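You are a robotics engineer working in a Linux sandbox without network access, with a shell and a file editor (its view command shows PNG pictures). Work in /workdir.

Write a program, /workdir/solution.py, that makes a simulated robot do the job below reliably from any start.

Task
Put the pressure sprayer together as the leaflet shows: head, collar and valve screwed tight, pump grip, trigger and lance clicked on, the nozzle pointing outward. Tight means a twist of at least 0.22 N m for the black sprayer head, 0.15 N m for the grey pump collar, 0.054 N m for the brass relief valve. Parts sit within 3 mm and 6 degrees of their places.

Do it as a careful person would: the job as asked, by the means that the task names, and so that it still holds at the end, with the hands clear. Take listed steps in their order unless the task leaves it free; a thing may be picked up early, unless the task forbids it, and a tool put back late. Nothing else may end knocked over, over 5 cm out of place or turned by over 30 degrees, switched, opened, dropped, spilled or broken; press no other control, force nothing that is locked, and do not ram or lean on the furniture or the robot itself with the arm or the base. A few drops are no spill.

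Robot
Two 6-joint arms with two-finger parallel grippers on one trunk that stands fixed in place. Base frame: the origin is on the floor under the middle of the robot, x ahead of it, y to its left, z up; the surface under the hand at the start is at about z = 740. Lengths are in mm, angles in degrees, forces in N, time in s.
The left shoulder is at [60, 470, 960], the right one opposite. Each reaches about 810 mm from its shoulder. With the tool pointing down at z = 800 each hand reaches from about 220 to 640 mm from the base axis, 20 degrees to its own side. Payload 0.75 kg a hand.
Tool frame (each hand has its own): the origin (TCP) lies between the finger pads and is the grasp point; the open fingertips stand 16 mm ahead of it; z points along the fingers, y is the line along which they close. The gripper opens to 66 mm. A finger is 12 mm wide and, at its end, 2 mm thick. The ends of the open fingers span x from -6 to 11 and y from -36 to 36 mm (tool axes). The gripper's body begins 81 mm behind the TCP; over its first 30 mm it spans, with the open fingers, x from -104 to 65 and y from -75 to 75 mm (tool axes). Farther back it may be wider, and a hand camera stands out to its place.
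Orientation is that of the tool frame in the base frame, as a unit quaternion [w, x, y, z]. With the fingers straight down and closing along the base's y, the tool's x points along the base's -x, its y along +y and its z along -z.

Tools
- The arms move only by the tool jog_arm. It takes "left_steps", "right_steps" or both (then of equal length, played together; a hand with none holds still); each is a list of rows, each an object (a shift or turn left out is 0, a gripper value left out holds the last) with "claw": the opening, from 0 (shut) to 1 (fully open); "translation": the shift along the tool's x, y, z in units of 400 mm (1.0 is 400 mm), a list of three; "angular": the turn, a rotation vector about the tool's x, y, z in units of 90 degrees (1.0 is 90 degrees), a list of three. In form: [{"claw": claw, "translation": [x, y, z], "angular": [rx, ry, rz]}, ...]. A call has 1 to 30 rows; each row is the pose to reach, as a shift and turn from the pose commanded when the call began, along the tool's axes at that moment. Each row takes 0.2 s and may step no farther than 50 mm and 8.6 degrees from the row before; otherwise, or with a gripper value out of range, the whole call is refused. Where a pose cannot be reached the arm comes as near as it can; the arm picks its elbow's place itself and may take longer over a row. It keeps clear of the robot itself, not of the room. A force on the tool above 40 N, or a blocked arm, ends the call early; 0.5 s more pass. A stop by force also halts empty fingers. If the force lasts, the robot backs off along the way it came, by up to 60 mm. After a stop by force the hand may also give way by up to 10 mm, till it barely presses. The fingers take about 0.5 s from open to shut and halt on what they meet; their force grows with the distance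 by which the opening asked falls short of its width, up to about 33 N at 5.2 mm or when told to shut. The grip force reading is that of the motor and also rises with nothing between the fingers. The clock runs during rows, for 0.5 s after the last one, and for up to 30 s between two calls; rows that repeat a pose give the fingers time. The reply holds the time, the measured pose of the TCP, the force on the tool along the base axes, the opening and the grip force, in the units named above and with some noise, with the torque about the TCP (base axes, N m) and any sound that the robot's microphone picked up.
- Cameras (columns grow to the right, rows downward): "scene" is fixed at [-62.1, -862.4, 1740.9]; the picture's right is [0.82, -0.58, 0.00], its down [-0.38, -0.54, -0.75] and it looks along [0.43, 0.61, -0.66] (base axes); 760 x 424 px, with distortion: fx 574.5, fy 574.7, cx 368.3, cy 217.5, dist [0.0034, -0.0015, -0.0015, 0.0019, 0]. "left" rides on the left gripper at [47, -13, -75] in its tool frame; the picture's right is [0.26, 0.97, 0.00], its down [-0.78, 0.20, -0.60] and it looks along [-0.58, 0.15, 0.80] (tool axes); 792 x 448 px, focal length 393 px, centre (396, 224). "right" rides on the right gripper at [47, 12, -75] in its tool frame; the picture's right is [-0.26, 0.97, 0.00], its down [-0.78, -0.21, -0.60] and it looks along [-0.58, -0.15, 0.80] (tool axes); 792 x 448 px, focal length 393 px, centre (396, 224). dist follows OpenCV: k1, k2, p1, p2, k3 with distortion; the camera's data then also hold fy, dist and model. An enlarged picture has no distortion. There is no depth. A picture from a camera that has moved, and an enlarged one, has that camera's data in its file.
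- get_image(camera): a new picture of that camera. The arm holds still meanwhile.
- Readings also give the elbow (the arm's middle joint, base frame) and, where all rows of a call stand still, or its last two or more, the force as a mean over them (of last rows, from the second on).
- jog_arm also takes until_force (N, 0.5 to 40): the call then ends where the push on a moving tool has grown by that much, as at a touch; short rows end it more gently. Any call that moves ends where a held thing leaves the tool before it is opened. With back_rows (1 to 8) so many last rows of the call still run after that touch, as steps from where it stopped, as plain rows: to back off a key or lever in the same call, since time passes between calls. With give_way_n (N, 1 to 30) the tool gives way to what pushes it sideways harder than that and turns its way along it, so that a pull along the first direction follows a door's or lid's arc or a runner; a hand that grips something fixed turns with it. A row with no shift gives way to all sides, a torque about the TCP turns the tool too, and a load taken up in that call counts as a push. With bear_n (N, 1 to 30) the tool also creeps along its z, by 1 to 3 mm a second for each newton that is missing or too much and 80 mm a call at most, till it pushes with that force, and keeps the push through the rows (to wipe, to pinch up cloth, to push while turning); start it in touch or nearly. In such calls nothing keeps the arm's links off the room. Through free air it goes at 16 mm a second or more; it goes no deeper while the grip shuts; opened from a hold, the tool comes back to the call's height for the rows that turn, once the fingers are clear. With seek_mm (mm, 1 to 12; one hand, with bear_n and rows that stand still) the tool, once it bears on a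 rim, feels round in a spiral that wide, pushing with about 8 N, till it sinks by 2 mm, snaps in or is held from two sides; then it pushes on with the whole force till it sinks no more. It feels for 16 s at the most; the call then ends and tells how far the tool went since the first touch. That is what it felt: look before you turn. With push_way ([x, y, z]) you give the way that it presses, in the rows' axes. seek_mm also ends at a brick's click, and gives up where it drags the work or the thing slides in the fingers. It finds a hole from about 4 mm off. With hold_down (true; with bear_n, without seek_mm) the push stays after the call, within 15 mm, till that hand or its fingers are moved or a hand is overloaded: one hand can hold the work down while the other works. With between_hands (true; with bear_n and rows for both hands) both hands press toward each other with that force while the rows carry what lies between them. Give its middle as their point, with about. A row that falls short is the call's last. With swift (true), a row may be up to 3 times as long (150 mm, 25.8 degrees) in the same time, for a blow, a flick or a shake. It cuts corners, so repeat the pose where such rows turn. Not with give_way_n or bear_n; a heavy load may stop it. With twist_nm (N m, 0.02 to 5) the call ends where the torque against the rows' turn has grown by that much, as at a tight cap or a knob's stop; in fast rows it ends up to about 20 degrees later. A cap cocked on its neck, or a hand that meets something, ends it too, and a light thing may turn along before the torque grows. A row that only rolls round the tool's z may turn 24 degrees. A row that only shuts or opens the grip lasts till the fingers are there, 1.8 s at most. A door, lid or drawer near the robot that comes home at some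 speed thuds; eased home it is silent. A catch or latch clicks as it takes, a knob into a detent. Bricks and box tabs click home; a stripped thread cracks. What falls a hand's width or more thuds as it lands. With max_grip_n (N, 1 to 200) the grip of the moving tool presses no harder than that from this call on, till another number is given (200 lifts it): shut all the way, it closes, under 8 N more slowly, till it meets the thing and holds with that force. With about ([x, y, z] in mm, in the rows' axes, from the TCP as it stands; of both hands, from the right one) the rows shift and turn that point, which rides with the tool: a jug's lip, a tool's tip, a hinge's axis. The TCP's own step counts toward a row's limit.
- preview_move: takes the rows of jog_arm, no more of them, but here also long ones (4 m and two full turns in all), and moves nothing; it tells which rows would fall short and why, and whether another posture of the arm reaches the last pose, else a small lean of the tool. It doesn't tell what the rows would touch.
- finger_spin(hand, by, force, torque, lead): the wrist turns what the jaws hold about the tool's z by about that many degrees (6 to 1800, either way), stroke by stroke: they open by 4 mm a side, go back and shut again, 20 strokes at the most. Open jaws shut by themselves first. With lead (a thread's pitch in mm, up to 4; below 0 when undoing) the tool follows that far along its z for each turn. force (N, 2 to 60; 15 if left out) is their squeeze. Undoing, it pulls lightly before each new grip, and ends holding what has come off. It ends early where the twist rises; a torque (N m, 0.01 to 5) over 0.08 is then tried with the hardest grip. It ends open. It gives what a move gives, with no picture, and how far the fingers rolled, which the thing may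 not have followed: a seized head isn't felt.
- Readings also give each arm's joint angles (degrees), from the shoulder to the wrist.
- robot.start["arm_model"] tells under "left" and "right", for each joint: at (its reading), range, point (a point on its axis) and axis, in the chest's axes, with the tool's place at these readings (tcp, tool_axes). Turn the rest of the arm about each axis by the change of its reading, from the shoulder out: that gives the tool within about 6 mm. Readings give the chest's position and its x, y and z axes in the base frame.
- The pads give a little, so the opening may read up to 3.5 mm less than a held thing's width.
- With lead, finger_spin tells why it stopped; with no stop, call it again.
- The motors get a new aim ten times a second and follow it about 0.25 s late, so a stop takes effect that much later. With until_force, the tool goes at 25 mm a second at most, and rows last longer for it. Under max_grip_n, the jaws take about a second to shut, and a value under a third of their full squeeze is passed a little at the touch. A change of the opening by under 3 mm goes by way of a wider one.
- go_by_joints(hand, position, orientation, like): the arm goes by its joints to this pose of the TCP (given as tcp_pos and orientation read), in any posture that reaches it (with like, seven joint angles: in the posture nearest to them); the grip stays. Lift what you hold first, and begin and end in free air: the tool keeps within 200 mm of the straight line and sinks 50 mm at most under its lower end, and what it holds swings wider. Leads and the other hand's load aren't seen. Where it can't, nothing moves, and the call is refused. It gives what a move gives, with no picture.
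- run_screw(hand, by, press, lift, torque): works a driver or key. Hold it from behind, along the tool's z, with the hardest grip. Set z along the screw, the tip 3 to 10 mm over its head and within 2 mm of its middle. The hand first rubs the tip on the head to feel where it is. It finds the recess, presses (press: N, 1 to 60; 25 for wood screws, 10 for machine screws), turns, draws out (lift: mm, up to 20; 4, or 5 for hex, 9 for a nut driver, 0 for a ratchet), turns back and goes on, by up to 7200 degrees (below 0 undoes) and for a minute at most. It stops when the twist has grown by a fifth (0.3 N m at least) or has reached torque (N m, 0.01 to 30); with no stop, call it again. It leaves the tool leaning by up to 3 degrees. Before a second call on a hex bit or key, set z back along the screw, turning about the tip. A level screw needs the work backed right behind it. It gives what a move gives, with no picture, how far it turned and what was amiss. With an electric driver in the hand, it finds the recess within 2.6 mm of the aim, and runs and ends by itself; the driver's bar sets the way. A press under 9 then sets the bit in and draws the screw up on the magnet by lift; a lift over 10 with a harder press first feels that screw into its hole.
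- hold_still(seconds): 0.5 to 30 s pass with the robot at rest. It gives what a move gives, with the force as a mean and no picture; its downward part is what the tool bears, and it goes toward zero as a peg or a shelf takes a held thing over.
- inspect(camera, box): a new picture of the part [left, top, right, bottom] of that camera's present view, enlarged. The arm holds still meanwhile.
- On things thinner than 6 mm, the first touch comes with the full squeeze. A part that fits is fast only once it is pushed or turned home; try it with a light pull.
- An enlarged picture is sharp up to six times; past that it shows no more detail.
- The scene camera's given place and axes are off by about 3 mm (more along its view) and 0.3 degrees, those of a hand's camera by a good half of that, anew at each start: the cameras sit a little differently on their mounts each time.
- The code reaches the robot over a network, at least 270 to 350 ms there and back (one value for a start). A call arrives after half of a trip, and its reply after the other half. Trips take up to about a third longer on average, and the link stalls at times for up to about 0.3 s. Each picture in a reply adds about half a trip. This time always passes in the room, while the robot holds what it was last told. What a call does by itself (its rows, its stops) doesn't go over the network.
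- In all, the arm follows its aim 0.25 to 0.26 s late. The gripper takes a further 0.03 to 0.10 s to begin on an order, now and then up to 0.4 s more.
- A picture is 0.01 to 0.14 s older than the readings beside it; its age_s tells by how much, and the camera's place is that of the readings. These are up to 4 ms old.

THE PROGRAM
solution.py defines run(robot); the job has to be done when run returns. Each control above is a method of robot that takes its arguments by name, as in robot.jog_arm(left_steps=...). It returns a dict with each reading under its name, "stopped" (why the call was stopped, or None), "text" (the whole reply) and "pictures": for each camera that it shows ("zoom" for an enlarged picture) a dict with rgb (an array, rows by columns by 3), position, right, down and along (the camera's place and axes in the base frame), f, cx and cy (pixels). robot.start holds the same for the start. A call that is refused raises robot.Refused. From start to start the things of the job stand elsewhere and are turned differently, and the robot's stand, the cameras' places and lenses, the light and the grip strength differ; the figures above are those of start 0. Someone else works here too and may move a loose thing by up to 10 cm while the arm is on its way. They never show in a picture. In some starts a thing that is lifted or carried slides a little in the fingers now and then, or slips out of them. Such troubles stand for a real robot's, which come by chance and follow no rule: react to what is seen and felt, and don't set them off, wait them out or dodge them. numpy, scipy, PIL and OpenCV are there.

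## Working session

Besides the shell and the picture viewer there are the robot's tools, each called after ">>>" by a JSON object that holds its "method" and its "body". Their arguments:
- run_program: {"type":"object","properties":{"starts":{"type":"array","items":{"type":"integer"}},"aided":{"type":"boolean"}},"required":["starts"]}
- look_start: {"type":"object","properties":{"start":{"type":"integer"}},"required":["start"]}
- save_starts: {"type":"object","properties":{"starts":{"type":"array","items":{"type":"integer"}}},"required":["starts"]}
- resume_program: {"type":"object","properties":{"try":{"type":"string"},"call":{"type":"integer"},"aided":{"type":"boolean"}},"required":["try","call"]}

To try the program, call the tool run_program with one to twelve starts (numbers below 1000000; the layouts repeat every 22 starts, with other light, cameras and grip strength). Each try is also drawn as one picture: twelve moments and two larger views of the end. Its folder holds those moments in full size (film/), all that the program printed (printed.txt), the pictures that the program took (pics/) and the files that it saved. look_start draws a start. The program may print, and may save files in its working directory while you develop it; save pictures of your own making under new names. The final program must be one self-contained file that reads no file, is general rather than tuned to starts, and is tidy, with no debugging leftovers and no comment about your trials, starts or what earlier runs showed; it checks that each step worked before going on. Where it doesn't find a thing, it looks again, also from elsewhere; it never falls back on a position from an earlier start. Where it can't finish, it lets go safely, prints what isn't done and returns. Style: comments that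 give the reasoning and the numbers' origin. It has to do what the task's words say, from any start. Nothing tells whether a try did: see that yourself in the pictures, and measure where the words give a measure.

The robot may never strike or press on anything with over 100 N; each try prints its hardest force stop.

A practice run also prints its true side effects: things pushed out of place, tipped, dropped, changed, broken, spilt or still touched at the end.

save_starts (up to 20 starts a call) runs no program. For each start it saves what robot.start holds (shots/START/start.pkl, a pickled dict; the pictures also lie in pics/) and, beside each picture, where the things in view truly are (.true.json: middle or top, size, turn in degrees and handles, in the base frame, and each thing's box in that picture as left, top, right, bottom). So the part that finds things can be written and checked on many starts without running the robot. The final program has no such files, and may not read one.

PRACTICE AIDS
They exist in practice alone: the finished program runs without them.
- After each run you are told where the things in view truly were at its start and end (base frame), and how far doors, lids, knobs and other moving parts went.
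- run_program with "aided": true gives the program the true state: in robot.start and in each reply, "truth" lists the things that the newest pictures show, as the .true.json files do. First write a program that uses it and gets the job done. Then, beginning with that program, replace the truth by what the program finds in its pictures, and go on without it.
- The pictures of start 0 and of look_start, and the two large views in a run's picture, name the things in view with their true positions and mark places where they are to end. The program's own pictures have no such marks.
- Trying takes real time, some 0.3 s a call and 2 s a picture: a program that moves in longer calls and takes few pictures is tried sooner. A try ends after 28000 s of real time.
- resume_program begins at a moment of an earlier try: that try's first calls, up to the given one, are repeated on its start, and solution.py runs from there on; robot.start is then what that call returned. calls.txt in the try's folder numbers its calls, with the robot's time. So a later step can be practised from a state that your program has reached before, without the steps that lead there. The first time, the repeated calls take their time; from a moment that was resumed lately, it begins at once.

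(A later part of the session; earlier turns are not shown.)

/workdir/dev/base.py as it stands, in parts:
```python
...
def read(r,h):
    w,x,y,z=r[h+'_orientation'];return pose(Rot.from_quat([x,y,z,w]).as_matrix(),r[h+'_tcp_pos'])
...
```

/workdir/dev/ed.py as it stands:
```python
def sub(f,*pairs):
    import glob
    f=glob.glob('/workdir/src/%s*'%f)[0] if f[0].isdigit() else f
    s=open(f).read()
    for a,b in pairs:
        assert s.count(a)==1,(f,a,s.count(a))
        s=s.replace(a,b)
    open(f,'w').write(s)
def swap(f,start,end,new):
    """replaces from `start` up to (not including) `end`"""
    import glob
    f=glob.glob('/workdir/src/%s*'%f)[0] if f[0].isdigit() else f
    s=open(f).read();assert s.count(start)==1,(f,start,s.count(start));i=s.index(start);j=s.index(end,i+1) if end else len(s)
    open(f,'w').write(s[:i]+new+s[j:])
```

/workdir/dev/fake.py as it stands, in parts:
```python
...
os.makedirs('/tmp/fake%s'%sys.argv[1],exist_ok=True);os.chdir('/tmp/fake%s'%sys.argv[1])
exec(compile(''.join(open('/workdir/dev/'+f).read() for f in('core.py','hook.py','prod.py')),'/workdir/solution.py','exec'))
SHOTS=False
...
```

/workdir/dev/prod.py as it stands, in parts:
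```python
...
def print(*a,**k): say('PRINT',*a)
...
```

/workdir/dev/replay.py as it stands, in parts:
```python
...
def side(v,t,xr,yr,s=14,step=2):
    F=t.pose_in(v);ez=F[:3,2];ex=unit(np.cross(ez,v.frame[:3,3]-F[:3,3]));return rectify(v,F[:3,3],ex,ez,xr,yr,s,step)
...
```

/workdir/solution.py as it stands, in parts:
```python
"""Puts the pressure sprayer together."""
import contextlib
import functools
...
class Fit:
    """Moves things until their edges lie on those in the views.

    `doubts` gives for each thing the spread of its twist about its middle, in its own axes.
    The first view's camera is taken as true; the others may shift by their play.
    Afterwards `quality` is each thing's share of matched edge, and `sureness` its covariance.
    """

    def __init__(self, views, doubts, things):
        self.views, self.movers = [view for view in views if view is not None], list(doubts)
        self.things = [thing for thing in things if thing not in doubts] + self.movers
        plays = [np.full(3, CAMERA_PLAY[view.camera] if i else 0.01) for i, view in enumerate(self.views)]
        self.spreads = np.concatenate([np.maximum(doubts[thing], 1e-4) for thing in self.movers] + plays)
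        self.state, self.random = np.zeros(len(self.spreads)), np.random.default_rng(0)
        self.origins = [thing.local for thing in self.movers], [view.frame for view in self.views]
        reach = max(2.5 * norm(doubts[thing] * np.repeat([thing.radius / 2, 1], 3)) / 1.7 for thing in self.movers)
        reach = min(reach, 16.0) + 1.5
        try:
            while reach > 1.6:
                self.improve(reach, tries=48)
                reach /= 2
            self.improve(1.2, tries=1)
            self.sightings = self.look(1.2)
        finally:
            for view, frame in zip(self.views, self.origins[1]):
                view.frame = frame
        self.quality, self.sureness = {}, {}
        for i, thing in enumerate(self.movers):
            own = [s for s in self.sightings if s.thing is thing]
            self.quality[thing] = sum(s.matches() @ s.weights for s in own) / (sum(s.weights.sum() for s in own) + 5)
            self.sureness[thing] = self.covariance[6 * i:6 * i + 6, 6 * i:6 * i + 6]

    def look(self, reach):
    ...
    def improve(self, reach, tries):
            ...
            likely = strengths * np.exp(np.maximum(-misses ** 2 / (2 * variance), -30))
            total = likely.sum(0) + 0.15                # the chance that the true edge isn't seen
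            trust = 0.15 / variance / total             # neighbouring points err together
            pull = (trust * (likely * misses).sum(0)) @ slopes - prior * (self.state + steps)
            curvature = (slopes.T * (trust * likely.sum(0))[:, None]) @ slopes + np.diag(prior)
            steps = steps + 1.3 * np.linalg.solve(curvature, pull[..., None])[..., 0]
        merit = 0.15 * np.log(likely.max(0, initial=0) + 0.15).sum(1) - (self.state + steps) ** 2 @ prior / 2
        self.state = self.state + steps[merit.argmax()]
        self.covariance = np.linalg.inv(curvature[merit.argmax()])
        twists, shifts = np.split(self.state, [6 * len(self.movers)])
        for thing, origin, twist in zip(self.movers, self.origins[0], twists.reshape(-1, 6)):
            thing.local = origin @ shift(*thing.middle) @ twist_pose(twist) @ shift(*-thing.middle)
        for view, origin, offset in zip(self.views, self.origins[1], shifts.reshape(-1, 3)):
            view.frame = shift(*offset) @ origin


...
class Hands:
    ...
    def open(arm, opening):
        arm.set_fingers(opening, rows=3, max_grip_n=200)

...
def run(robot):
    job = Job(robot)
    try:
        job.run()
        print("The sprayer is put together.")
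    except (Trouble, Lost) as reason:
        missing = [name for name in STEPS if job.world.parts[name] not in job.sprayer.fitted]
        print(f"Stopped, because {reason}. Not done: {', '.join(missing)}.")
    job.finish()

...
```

```bash
cd /workdir && cat src/55_finding.py src/60_pilot.py
```

```text
# --------------------------------------------------------------------------------------
# Finding things: the views vote by colour on a grid over the table, and edges decide
# --------------------------------------------------------------------------------------

FOUND = 0.33    # in whole pictures a part matches by 0.4 to 0.7, another thing by under 0.3
CELL = 4.0
GRID_CORNER, GRID_CELLS = np.array([200.0, -640.0]), (160, 320)     # all that the hands can reach


def step_up(values, middle, width):
    return np.clip((values - middle) / width + 0.5, 0, 1)


class Tints:
    """A view's colours as logarithms against the bare board, which takes out light and colour cast.

    Pixels that show the robot don't count. `boards` keeps each camera's newest colour of the board.
    """

    def __init__(self, view, boards):
        self.view, size = view, view.rgb.shape[1::-1]
        spots = np.array(list(itertools.product(range(450, 700, 15), range(-330, 331, 15), [TABLE_Z])), float)
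        spots = spots[in_sight(view, spots, [])]
        if len(spots) > 25:
            boards[view.camera] = np.median(view.sample(spots[:, None], 1.0)[:, 0], axis=0) + 1
        self.board = boards.get(view.camera, np.full(3, 255, np.float32))
        pixels = np.stack(np.meshgrid(*[np.arange(4, length, 8) for length in size]), -1)
        rays, eye = view.rays(pixels.reshape(-1, 2)), view.frame[:3, 3]
        ends = eye + rays * ((eye[2] - TABLE_Z) / np.maximum(-rays[:, 2:], 0.05))
        self.hidden = view.robot.hides(ends, eye, margin=1.0).reshape(pixels.shape[:2]) | (view.camera not in boards)
        self.behind = ends.reshape(*pixels.shape[:2], 3)

    def free(self, backdrop=None):
        """1 in the pixels that count. `backdrop` tells what of the table's plane may lie behind them."""
        hidden = self.hidden | ~backdrop(self.behind) if backdrop else self.hidden
        return 1 - cv2.resize(cv2.dilate(hidden.astype(np.uint8), np.ones((3, 3))), self.view.rgb.shape[1::-1])

    def likeness(self, colour):
        """From 0 to 1. Wood gets yellower and a little redder as it gets darker; parts lie off that line."""
        red, green, blue = cv2.split(cv2.log(self.view.rgb / self.board + np.float32(0.03)))
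        light = (red + green) / 2
        redness, yellowness = red - green, light - blue
        beyond_wood = redness - np.minimum(0.4 * yellowness, 0.4)
        teal = step_up(-beyond_wood, 0.13, 0.1)
        if colour == "teal":
            return teal * (yellowness < 0.3)
        if colour == "red":
            return step_up(beyond_wood, 0.2, 0.16) * (light > -1.8)
        if colour == "yellow":
            return step_up(yellowness + 1.25 * light - np.clip(redness, 0, 0.2), 0.14, 0.2) * (beyond_wood < 0.05)
        if colour == "black":
            return step_up(-light - 0.9 * np.maximum(yellowness, 0), 0.6, 0.4) * (1 - teal)
        if colour == "pale":
            return step_up(-yellowness - 0.55 * light, 0.09, 0.08) * (1 - teal) * (beyond_wood < 0.1)
        return step_up(-yellowness, -0.08, 0.16)        # the board, against the table


def vote(tints, colour, heights, known=(), backdrop=None):
    """For each cell (x, y, height), the share of the views that show the colour there."""
    sums = np.zeros((len(heights), *GRID_CELLS, 2), np.float32)
    for tint in tints:
        view, free = tint.view, tint.free(backdrop)
        for thing in known:
            pixels, depth = view.project(carry(thing.pose_in(view), thing.skin))
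            if (depth > 20).any():
                outline = cv2.convexHull(pixels[depth > 20].astype(np.int32))
                cv2.polylines(cv2.fillConvexPoly(free, outline, 0), [outline], True, 0, 5)
        layers = cv2.blur(np.dstack([tint.likeness(colour) * free, free]).astype(np.float32), (3, 3))
        lens = np.array([[view.focal, 0, view.centre[0]], [0, view.focal, view.centre[1]], [0, 0, 1]])
        for total, height in zip(sums, heights):
            cells = np.array([[0, CELL, GRID_CORNER[0]], [CELL, 0, GRID_CORNER[1]], [0, 0, height], [0, 0, 1]])
            warp = lens @ inverse(view.frame)[:3] @ cells
            ahead = np.add.outer(warp[2, 1] * np.arange(GRID_CELLS[0]), warp[2, 0] * np.arange(GRID_CELLS[1])) > 20 - warp[2, 2]
            seen = cv2.warpPerspective(layers, warp, GRID_CELLS[::-1], flags=cv2.INTER_LINEAR | cv2.WARP_INVERSE_MAP)
            cv2.add(total, seen, total, ahead.view(np.uint8))
    return np.moveaxis(sums[..., 0] / (sums[..., 1] + 0.7), 0, -1)


def best_views(views, thing, things, count):
    """The views that show the thing largest and most whole, from differing sides."""
    points = carry(thing.pose, thing.skin[::len(thing.skin) // 12])
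    others = [other for other in things if other is not thing]
    ways = np.array([view.frame[:3, 3] - thing.centre for view in views])
    worth = np.array([in_sight(view, points, others).mean() ** 2 * view.focal for view in views]) / norm(ways)
    chosen = []
    while len(chosen) < count and worth.max() > 0:
        chosen.append(views[worth.argmax()])
        way, worth[worth.argmax()] = ways[worth.argmax()], 0
        worth *= np.clip(0.3 + norm(unit(ways) - unit(way)), 0, 1)
    return chosen


class World:
    """The parts and the board, and where they are."""

    def __init__(self):
        self.parts = {part.name: part for part in make_parts()}
        self.fixtures = {fixture.name: fixture for fixture in make_fixtures()}
        self.board = self.fixtures["board"]

    @property
    def things(self):
        return [thing for thing in [*self.parts.values(), *self.fixtures.values()] if thing.local is not None]

    def off_board(self, points):
        """How far the points lie outside the board's outline."""
        return (abs(carry(inverse(self.board.local), points)[..., :2]) - self.board.skin[:, :2].max(0)).max(-1)

    def ground(self, points, margin=0.0):
        return TABLE_Z + BOARD_THICKNESS * (self.off_board(points) < margin)

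    def clearance(self, spots, ignore):
        """How far, seen from above, each spot is from the things on the table."""
        skins = [carry(thing.pose, thing.skin[::5]) for thing in self.things if thing not in ignore and thing.radius < 150]
        return np.min([norm(spots[:, None, :2] - skin[:, :2]).min(1) for skin in skins], axis=0)

    def find_board(self, tints):
        """Slides the board's outline over the votes: pale wood inside it, the table's outside."""
        top = TABLE_Z + BOARD_THICKNESS
        votes, best = vote(tints, "board", [top])[..., 0], -np.inf
        cells = np.stack(np.meshgrid(np.arange(-70, 71) * CELL, np.arange(-125, 126) * CELL, 0, indexing="ij"), -1)
        for yaw in np.arange(-12, 12.1, 1.0):
            self.board.local = spin(yaw)
            outside = self.off_board(cells[:, :, 0])
            inner, outer = (-20 < outside) & (outside < -2), (2 < outside) & (outside < 20)
            contrast = cv2.filter2D(votes, -1, inner / inner.sum() - outer / outer.sum(), borderType=cv2.BORDER_REPLICATE)
            if contrast.max() > best:
                cell = np.array(np.unravel_index(contrast.argmax(), contrast.shape))
                best, guess = contrast.max(), shift(*(GRID_CORNER + cell * CELL), top) @ spin(yaw)
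        self.board.local = guess

    def fit_board(self, views):
        if Fit(views, {self.board: spread([0, 0, 0.5], np.array([4, 4, 0]))}, []).quality[self.board] < 0.3:
            raise Trouble("the kit's board is not to be seen")
        for fixture in self.fixtures.values():
            fixture.local = self.board.local

    def on_table(self, points):
        """The table reaches 350 mm from the board's middle towards the robot, and 590 to each side."""
        x, y, _ = np.moveaxis(carry(inverse(self.board.local), points), -1, 0)
        return (x > -340) & (abs(y) < 570) & (x < np.where((y > 80) & (y < 450), 250, 168))

    def guesses(self, part, tints):
        """For each patch of the part's colour, the likeliest ways for it to stand or lie there; the best first."""
        known = [thing for thing in self.things if thing is not part and thing.radius < 150]
        heights = np.arange(TABLE_Z + 2, TABLE_Z + 2 * part.radius + 20, CELL)
        cells = np.stack(np.meshgrid(*map(np.arange, GRID_CELLS), 0, indexing="ij"), -1) * CELL + np.r_[GRID_CORNER, 0]
        backdrop = self.on_table if part.colour == "pale" else None     # the wall and the leaflet are pale too
        votes = vote(tints, part.colour, heights, known, backdrop) * self.on_table(cells)
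        heat = cv2.GaussianBlur((votes ** 3).sum(2), (0, 0), part.radius / CELL / 4)
        inside, around = part.probes()
        reach = np.linspace(-1, 1, 13) * (part.radius / 2.5 + 6)
        patches = []
        for _ in range(4):
            cell, found = np.array(np.unravel_index(heat.argmax(), heat.shape)), []
            cv2.circle(heat, cell[::-1].tolist(), int(part.radius / CELL / 2 + 4), 0, -1)
            spots = np.array(list(itertools.product(reach, reach, [0]))) + np.r_[GRID_CORNER + cell * CELL, 0]
            spots[:, 2] = self.ground(spots)
            for rest in part.rests(4 if part.turned else 14):
                means = []
                for probes in (inside, around):
                    index = ((spots[:, None] + carry(rest, probes) - np.r_[GRID_CORNER, heights[0]]) / CELL).round()
                    means.append(votes.take(np.ravel_multi_index(index.astype(int).T, votes.shape, "clip")).mean(0))
                merit = means[0] - 0.7 * means[1]
                found.append((merit.max() * (1.25 if rest[2, 2] > 0.99 else 1), shift(*spots[merit.argmax()]) @ rest))
            patches.append(sorted(found, key=lambda guess: -guess[0])[:8])
        patches.sort(key=lambda found: -found[0][0])
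        return [[frame for merit, frame in found if merit > max(0.6 * found[0][0], 0.02)] for found in patches]

    def try_pose(self, part, frame, views, doubt=3.0):
        """Fits the part from this guess, and returns how well it matches."""
        part.local, part.arm = frame, None
        views = best_views(views, part, self.things, 5)
        if not views:
            return 0.0
        # A part stands square unless it lies on its side or on the board's edge.
        outside = self.off_board(carry(frame, part.skin))
        lean = 0.5 if abs(frame[2, 2]) > 0.999 and (outside.max() < -4 or outside.min() > 4) else 9.0
        doubts = {part: spread([lean, lean, 0 if part.turned else 6], np.array([doubt, doubt, 2.5]))}
        return Fit(views, doubts, self.things).quality[part]

    def find(self, part, tints):
        """Looks for the part in these views. Returns how well it matches where it was put."""
        views, best = [tint.view for tint in tints], (0.0, None)
        if part.name in HOLDERS:
            best = self.try_pose(part, self.board.local @ HOLDERS[part.name], views, 1.5), part.local
        for guesses in self.guesses(part, tints) if best[0] < FOUND else []:
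            for rank, guess in enumerate(guesses):
                quality = self.try_pose(part, guess, views) - 0.004 * rank
                if quality > best[0]:
                    best = quality, part.local
                if rank == 0 and quality > FOUND + 0.15 and part.local[2, 2] > 0.99 and part.turned:
                    break
            if best[0] > FOUND + 0.1:
                break
        part.local = best[1] if best[0] > FOUND else None
        return best[0]


# --------------------------------------------------------------------------------------
# Moving among the things
# --------------------------------------------------------------------------------------

ROOM = 20.0         # kept clear in long moves: the soft arm strays by up to 11 mm
TRUNK = Union(block((-500, 170), (-650, 650), (0, 832)),        # the plate that carries both arms
              block((-500, -200), (-650, 650), (0, 2000)))      # the post behind them
PLANTS_X = 230.0    # pot plants stand farther than this beyond the board's middle
LEVERS = np.array([600, 500, 400, 200, 200, 100])       # mm that the hand moves for a radian of each joint


class Pilot:
    """Plans and makes the arms' moves so that nothing is touched."""

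    def __init__(self, rig, world):
        self.rig, self.world = rig, world
        self.random = np.random.default_rng(0)

    def gauge(self, arm, widths=None, ignore=(), alone=False):
        """A function that tells for given joints how far the arm and its load are from everything.

        The fingers count at all openings between the `widths`; by default at those of the next
        move. `alone` leaves the other arm out.
        """
        widths = widths or (arm.width, arm.width if arm.load else arm.opening)
        load = None if arm.load in ignore else arm.load
        other = self.rig.other(arm)
        other_body, other_hand = other.body(other.joints, other.width), carry(other.tool, hand_shape(other.width)[1])
        things = [thing for thing in self.world.things if thing not in ignore and thing is not load and thing.radius < 150]
        skins = [carry(thing.pose, thing.skin) for thing in things]
        centres, radii = np.array([thing.centre for thing in things]), np.array([thing.radius for thing in things])
        leaflet = Placed(self.world.fixtures["leaflet"].shape, self.world.board.local)
        own = np.vstack([hand_shape(*widths)[1]] + ([carry(load.local, load.skin[::3])] if load else []))

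        def room(joints):
            tool, fingers, bulk = arm.tool_at(joints), arm.fingers(joints, *widths), arm.bulk(joints)
            if load:
                fingers = Union(fingers, Placed(load.shape, tool @ load.local))
            points, body = carry(tool, own), Union(fingers, bulk)
            # The fingertips may just brush the table, or they could not take a lying rod.
            gaps = [(points[:, 2] - self.world.ground(points, 3.0)).min() + 1.5, leaflet.distance(points).min(), 50,
                    TRUNK.distance(points).min() - 12, self.world.board.local[0, 3] + PLANTS_X - points[:, 0].max()]
            if not alone:
                gaps += [other_body.distance(points).min() - 5, body.distance(other_hand).min() - 5]
            near = np.flatnonzero(body.distance(centres) - radii < min(gaps) + 10)
            if len(near):
                skin = np.vstack([skins[i] for i in near])
                wide = bulk.distance(skin).min()
                gaps += [fingers.distance(skin).min(), wide - np.clip(0.6 * wide, 2, 10)]   # only fingers need go close
            return min(gaps)

        return room

    def route(self, arm, goal):
        """Waypoints to these joints: straight, else over the things, else by a random tree from each end."""
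        room, start = self.gauge(arm), arm.joints
        tools = arm.tool_at(start), arm.tool_at(goal)
        gaps = min(room(start), 14), min(room(goal), 14)

        def is_free(*waypoints):
            """Close to its ends the path may come as near to things as the ends themselves do."""
            for a, b in zip(waypoints, waypoints[1:]):
                for joints in a + spaced(abs(b - a) @ LEVERS, 25) * (b - a):
                    allowed = [gap - 2 + 0.15 * norm((arm.tool_at(joints) - end)[:3, 3]) for end, gap in zip(tools, gaps)]
                    if room(joints) < min(ROOM, *allowed):
                        return False
            return True

        def detours():
            yield []
            for back, rise in itertools.product((0, 50), (30, 70, 120, 180, 250)):
                top = min(tool[2, 3] for tool in tools) + rise
                backed = [tool @ shift(z=-back) for tool in tools]
                high = [shift(z=max(0, top - tool[2, 3])) @ tool for tool in backed]
                yield [arm.joints_for(tool) for tool in (backed[0], *high, backed[1])]
                yield [joints - [0, max(0, top - tool[2, 3]) / 500, 0, 0, 0, 0] for joints, tool in zip((start, goal), tools)]

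        for between in detours():
            if all(joints is not None for joints in between) and is_free(start, *between, goal):
                return [*between, goal]
        trees = [[start]], [[goal]]         # each branch is listed as its whole path from the root
        for _ in range(400):
            wish = start + self.random.uniform() * (goal - start) + self.random.normal([0, -0.2, 0, 0, 0, 0], 0.35)
            if arm.joints_for(arm.tool_at(wish)) is not None and room(wish) > ROOM:
                branches = [min(tree, key=lambda path: abs(path[-1] - wish) @ LEVERS) for tree in trees]
                joined = [is_free(branch[-1], wish) for branch in branches]
                if all(joined):
                    return [*branches[0][1:], wish, *branches[1][::-1]]
                for tree, branch in itertools.compress(zip(trees, branches), joined):
                    tree.append([*branch, wish])
        return None

    def travel(self, arm, tool, ask=True):
        """A long move. The other arm goes out of the way if it has to."""
        goal, other = arm.joints_for(tool), self.rig.other(arm)
        if goal is None:
            raise NoWay(f"a pose is out of the {arm.side} arm's reach")
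        crowded = self.gauge(arm)(goal) < min(self.gauge(arm, alone=True)(goal), ROOM) or self.apart(arm, goal) < 2 * ROOM
        waypoints = None if crowded and ask else self.route(arm, goal)
        if waypoints is None and ask:
            if not other.load:
                self.park(other)
            waypoints = self.route(arm, goal)
        if waypoints is None:
            raise NoWay(f"there is no free way for the {arm.side} arm")
        self.fly(arm, waypoints)

    @staticmethod
    def fly(arm, waypoints):
        arm.follow([joints - SAG for joints in waypoints], 0.6 if arm.load else 1.0, rest=1)

    def approach(self, arm, tool, back):
        """Comes to `back` mm short of this pose; where it is tight there, the last stretch is slow and straight."""
        room, far = self.gauge(arm, alone=True), back
        while (arm.joints_for(tool @ shift(z=-far - 10)) is not None and far < back + 50
               and room(arm.joints_for(tool @ shift(z=-far), -2)) < 12):
            far += 10
        self.travel(arm, tool @ shift(z=-far))
        if far > back:
            arm.settle(tool @ shift(z=-far), spread(2, np.array([2, 2, 4])))
            self.glide(arm, tool @ shift(z=-back))

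    def apart(self, arm, joints):
        """How far the hand would be from the other arm."""
        other = self.rig.other(arm)
        return other.body(other.joints, other.width).distance(carry(arm.tool_at(joints), hand_shape(FULL_OPENING)[1])).min()

    @staticmethod
    def glide(arm, tool, pace=0.3):
        """A short straight move; the aim keeps its present lead over the joints."""
        start, joints = arm.tool, arm.joints
        count = int(norm(tool[:3, 3] - start[:3, 3]) / 12) + 1
        line = [arm.joints_for(blend(start, tool, (i + 1) / count), -1.5) for i in range(count)]
        if any(step is None for step in line):
            raise NoWay(f"a straight move leads out of the {arm.side} arm's reach")
        middle, waypoints = arm.solve(arm.aim) - arm.slack - joints, []
        for before, step in zip([joints] + line, line):
            waypoints.append(step + middle + STICTION * np.clip((step - before) / np.radians(0.2), -1, 1))
        arm.follow([waypoints[0] - line[0] + joints] + waypoints, pace, rest=1)

    def park(self, arm):
        if norm((arm.tool - mirrored(arm, *PARKED))[:3, 3]) > 30:
            self.travel(arm, mirrored(arm, *PARKED), ask=False)

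    def is_clear(self, arm):
        """Whether the hand could open and shut freely."""
        return self.gauge(arm, ANY_OPENING, alone=True)(arm.joints) > 6

    def back_off(self, arm):
        """Draws the empty hand back along its fingers until it is clear; where the reach ends, the shoulder lifts it."""
        room, target = self.gauge(arm, ANY_OPENING, alone=True), arm.tool
        for back in range(10, 121, 10):
            joints = arm.joints_for(arm.tool @ shift(z=-back), -1)
            if joints is None:
                break
            target = arm.tool_at(joints)
            if back >= 35 and room(joints) > 12:
                break
        self.glide(arm, target)
        for _ in range(5):
            if not self.is_clear(arm):
                arm.sink(-15)

    def watch(self, arm, points, distance=220.0, elevation=25.0, unlike=(), ignore=()):
        """Takes the free hand to where its camera sees these points well, and not along `unlike`."""
        arm.opening = FULL_OPENING
        middle, room, found = points.mean(0), self.gauge(arm), []
        other = self.rig.other(arm)
        blockers = Union(other.body(other.joints, other.width), *[Placed(thing.shape, thing.pose) for thing in self.world.things
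                         if thing not in ignore and norm(thing.centre - middle) < thing.radius + distance])
        sight = unit(np.array([0, 0, 20]) - arm.mount[:3, 3])       # the gap between the open fingertips
        for azimuth, pitch, roll in itertools.product(range(-180, 180, 15), range(25, 125, 12), (0, 180)):
            axes = tool_axes(azimuth, pitch, roll)
            way = axes @ sight
            for far in (distance, 1.4 * distance):
                eye = middle - far * way
                joints = arm.joints_for(pose(axes, eye - axes @ arm.mount[:3, 3]), 3) if way[2] < 0 else None
                if joints is not None:
                    cost = (abs(np.degrees(np.arcsin(-way[2])) - elevation) / 25 + far / distance + norm(joints - arm.joints) / 3
                            + sum(3 * (unit(way[:2]) @ seen[:2] / max(norm(seen[:2]), 0.4)) ** 4 for seen in unlike))
                    found.append((cost, len(found), joints, eye))
        best = []
        for cost, index, joints, eye in sorted(found):
            if len(best) > 4 and cost > sorted(best)[4][0]:
                break
            if room(joints) > ROOM + 10:
                best.append((cost + 6 * blockers.hides(points, eye).mean(), index, joints))
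        for _, _, joints in sorted(best)[:5]:
            if waypoints := self.route(arm, joints):
                return self.fly(arm, waypoints)
        raise NoWay(f"the {arm.side} hand finds no place to look from")
```

```bash
cd /workdir && cat > /tmp/e2.py <<'EOF'
from ed import *
sub('10',('''"""Puts the pressure sprayer together."""
''','''"""Puts the pressure sprayer together, in the leaflet's order.

The parts fit with under a millimetre of play, but the arms are soft and their readings are
several degrees off. So the program goes by what it sees:

1. Both hands look over the table. The wood grain in their pictures calibrates arms and cameras.
2. The parts are found by colour, and measured by fitting the edges of their models.
3. The flask is set down where an upright hand can work over it.
4. For each part one hand grasps and carries, and the other watches from the side. Part and
   mouth are measured in the same pictures, so that what is left of the arms' errors drops out.
5. Head, collar and valve are turned until the measured twist exceeds the task's figure;
   grip, trigger and lance are pressed until their catch is heard.

Each part is measured in its place before the next is begun. After any trouble the part is looked
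for anew and its step is repeated. Lengths are in mm and forces in N. Angles are in degrees, except
for joint angles and twists of a pose, which are in radians.
"""
'''))
sub('50',("each thing's share of matched edge, and `sureness` its covariance.","each thing's share of matched edge."),
("        self.quality, self.sureness = {}, {}\n        for i, thing in enumerate(self.movers):\n","        self.quality = {}\n        for thing in self.movers:\n"),
("            self.sureness[thing] = self.covariance[6 * i:6 * i + 6, 6 * i:6 * i + 6]\n",""),
("        self.covariance = np.linalg.inv(curvature[merit.argmax()])\n",""))
sub('90',("    except (Trouble, Lost) as reason:\n","    except Exception as reason:     # whatever it was, the hands must not be left holding a part\n"))
EOF
./py /tmp/e2.py && ./build && cat > /tmp/unused.py <<'EOF'
import ast,re,collections
src=open('solution.py').read();t=ast.parse(src)
names=collections.Counter(re.findall(r'[A-Za-z_]\w*',re.sub(r'#.*','',src)))
for n in ast.walk(t):
    if isinstance(n,(ast.FunctionDef,ast.ClassDef)) and names[n.name]<2: print('unused def',n.name)
    if isinstance(n,ast.Name) and isinstance(n.ctx,ast.Store) and names[n.id]<2: print('unused name',n.id,n.lineno)
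    if isinstance(n,ast.Attribute) and isinstance(n.ctx,ast.Store) and names[n.attr]<2: print('unused attr',n.attr,n.lineno)
for f in ast.walk(t):
    if isinstance(f,ast.FunctionDef):
        st={n.id for n in ast.walk(f) if isinstance(n,ast.Name) and isinstance(n.ctx,ast.Store)}|{a.arg for a in f.args.args}
        ld={n.id for n in ast.walk(f) if isinstance(n,ast.Name) and isinstance(n.ctx,ast.Load)}
        u=st-ld-{'_','self'}
        if u:print(f.name,f.lineno,u)
L=[len(l) for l in src.splitlines()];print(len(L),max(L),sum(l>120 for l in L),sum(l>130 for l in L))
EOF
python3 /tmp/unused.py; grep -rn "sureness" dev/prod.py dev/fake.py dev/replay.py | head; cat dev/t_lying.py
```

```text
unused def wrap
hides 288 {'eye'}
surface 291 {'step'}
edges 294 {'eye'}
2700 140 35 10
import sys;sys.argv=['x','l'+sys.argv[1]]+sys.argv[1:]
src=open('/workdir/dev/fake.py').read();exec(src[:src.index("if __name__")])
rng=np.random.default_rng(int(sys.argv[2]))
for name in sys.argv[4:]:
  res=[]
  for k in range(int(sys.argv[3])):
    n=int(rng.integers(22));job=make(n);W=job.world;sp=job.sprayer;names=list(W.parts);p=W.parts[name]
    if name!='flask':
        sp.flask.local=shift(W.board.local[0,3]-260,rng.uniform(-80,60),740)
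        for m in names[1:names.index(name)]:W.parts[m].local=sp.place(W.parts[m],STEPS[m].seat)@spin(rng.uniform(0,360));sp.add(W.parts[m])
    rests=p.rests(10);tilts=sorted({round(r[2,2],1) for r in rests}-{1.0});t=tilts[k%len(tilts)];rests=[r for r in rests if round(r[2,2],1)==t]
    spots=job.hands.free_spots(p,blend(p.pose,sp.flask.pose,rng.uniform(0,1))[:3,3]+np.r_[rng.normal(0,60,2),0]);p.local=shift(*spots[0])@rests[rng.integers(len(rests))]
    d='%s t%.0f h%.0f'%(p.centre[:2].round(),angle_between(p.pose[:3,2],UP),heading(p.pose[:3,2]));say('CASE',name,n,d);t0=time.process_time();n0=_st['t']
    try:job.stand_flask() if name=='flask' else job.bring(p);res.append('ok%d(%.0f)'%(angle_between([0,(1-t*t)**.5,t],UP),time.process_time()-t0))
    except Trouble as e:res.append('\n   FAIL %d %s %s (%.0f)\n'%(n,d,e,time.process_time()-t0))
  builtins.print(name,*res,flush=True)
```

```bash
cd /workdir && grep -n "wrap(" dev/prod.py dev/fake.py dev/replay.py | head -5; awk 'length>120{print FILENAME":"FNR": "$0}' src/*.py | sed 's/^src\///'
```

```text
25_parts.py:66:         Thing("flask", colour="teal", shape=Lathe(*FLASK_BODY, (21.2, 149), (20.4, 150), (18.3, 150), (18.3, 10), (0, 10))),
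25_parts.py:68:             (0, 0), (16.8, 0), (16.8, 85), (21, 85), (21, 88), (16, 88), (16, 94.5), (15, 96), (14, 96), (14, 3), (0, 3))),
30_arm.py:16: FINGER = [[(16, 0, 10.5, 0, 2), (0, -7, 13, 1, 9), (-33, -21, 19, 3.4, 22), (-50, -29, 20, 4.6, 28), (-73, -21, 21, 6, 28)],
30_arm.py:27:     fingers = Union(*[loft(*[(z, x0, x1, side * (y0 + narrow / 2), side * (y1 + wide / 2)) for z, x0, x1, y0, y1 in piece])
30_arm.py:239:         slopes = np.transpose([miss - self.miss(target, point, joints + step) / tolerance for step in 1e-4 * np.eye(6)]) / 1e-4
30_arm.py:240:         for used in ([3], [4], [1], [3, 4], [1, 4], [3, 4, 5], [1, 3, 4, 5], [0, 1, 3, 4, 5], [1, 2, 3, 4, 5], [0, 1, 2, 3, 4, 5]):
55_finding.py:73:             ahead = np.add.outer(warp[2, 1] * np.arange(GRID_CELLS[0]), warp[2, 0] * np.arange(GRID_CELLS[1])) > 20 - warp[2, 2]
55_finding.py:114:         skins = [carry(thing.pose, thing.skin[::5]) for thing in self.things if thing not in ignore and thing.radius < 150]
55_finding.py:126:             contrast = cv2.filter2D(votes, -1, inner / inner.sum() - outer / outer.sum(), borderType=cv2.BORDER_REPLICATE)
60_pilot.py:29:         things = [thing for thing in self.world.things if thing not in ignore and thing is not load and thing.radius < 150]
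60_pilot.py:64:                     allowed = [gap - 2 + 0.15 * norm((arm.tool_at(joints) - end)[:3, 3]) for end, gap in zip(tools, gaps)]
60_pilot.py:76:                 yield [joints - [0, max(0, top - tool[2, 3]) / 500, 0, 0, 0, 0] for joints, tool in zip((start, goal), tools)]
60_pilot.py:98:         crowded = self.gauge(arm)(goal) < min(self.gauge(arm, alone=True)(goal), ROOM) or self.apart(arm, goal) < 2 * ROOM
60_pilot.py:126:         return other.body(other.joints, other.width).distance(carry(arm.tool_at(joints), hand_shape(FULL_OPENING)[1])).min()
60_pilot.py:150:         """Draws the empty hand back along its fingers until it is clear; where the reach ends, the shoulder lifts it."""
60_pilot.py:169:         blockers = Union(other.body(other.joints, other.width), *[Placed(thing.shape, thing.pose) for thing in self.world.things
60_pilot.py:179:                     cost = (abs(np.degrees(np.arcsin(-way[2])) - elevation) / 25 + far / distance + norm(joints - arm.joints) / 3
65_grasps.py:30:     "seal": (90, [Hold(2.1, 4, depth, cost, aside, squeeze=12) for aside in (19.2, -19.2) for depth, cost in ((13.5, 0), (15.5, 2))]),
65_grasps.py:83:     return (part.name != "lance" and search_grasps(pilot, part, goals, any_yaw, (90, 80, 70, 60, 50, 45, 40, 35, 30, 20, 10, 0), 15)
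70_eyes.py:99:             self.pilot.watch(self.rig.other(arm), carry(part.pose, part.skin[::len(part.skin) // 20]), 280, 20, ignore=[part])
75_hands.py:103:         for (rests, drop), spot in itertools.product(((steady, 4), (turns, 1), (hanging, 50)), self.free_spots(part, part.centre)[:120:4]):
75_hands.py:109:                     ways.append((strain(arm, place @ grasp) + strain(arm, shift(z=30) @ place @ grasp) - 3 * place[2, 2], place))
75_hands.py:123:                     first = search_grasps(self.pilot, part, [shift(z=30) @ place, place], part.turned, range(80, -61, -20), 15)
80_sprayer.py:87:         flask.shape, self.fitted = Union(bare, *[Placed(part.shape, shift(z=STEPS[part.name].seat)) for part in fitted]), []
80_sprayer.py:125:         turns = [spin(yaw) for yaw in range(0, 360, 6)] + [shift(VALVE_HOLE) @ spin(-yaw) @ shift(-VALVE_HOLE) for yaw in range(6, 100, 6)]
80_sprayer.py:158:         guesses = [self.place(part, height) @ yaw for height in np.arange(step.seat, min(step.mouths[0][0], step.seat + 30) + 1, 1.5)]
80_sprayer.py:164:             guesses = [blend(low, high, share) @ spin(angle) for share in spaced(step.rest, 4) for angle in range(0, 360, 6)]
85_screwing.py:43:     ways = [(sum(min(9, strain(arm, screwing_pose(sprayer, part, seat, roll + by, back))) for by, back in ((-20, 40), (20, 0))), arm, roll)
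90_job.py:45:         return ((np.maximum(0, near - 490) / 25) ** 2 + np.maximum(0, far - 560) / 30 + abs(world.off_board(spots) - 80) / 60
90_job.py:51:         spots = carry(self.world.board.local, list(itertools.product((-240, -255, -270), range(-300, 301, 10), [-BOARD_THICKNESS])))
90_job.py:99:         angle = np.degrees(norm(turn_vector(offset[:3, :3]))) if part.name == "lance" else angle_between(offset[:3, 2], UP)
90_job.py:101:         return norm(carry(offset, top) - top) < 2.8 and angle < 4.5 and (part in self.clicked - self.doubted or not STEPS[part.name].clicks)
90_job.py:198:         points = np.vstack([carry(part.pose, part.skin[part.skin[:, 2] < 80]), ring(self.sprayer.place(part, height, base), 25, [-20])])
90_job.py:228:             if self.height(arm, base) < goal + 1 and norm((part.pose - self.sprayer.place(part, mouth, base))[:2, 3]) < 3:
90_job.py:239:             fingertip = carry(arriving(seal, inverse(seal.local)), (PAD_X, 0, 16))[2]      # it stays 2 mm over the collar
```

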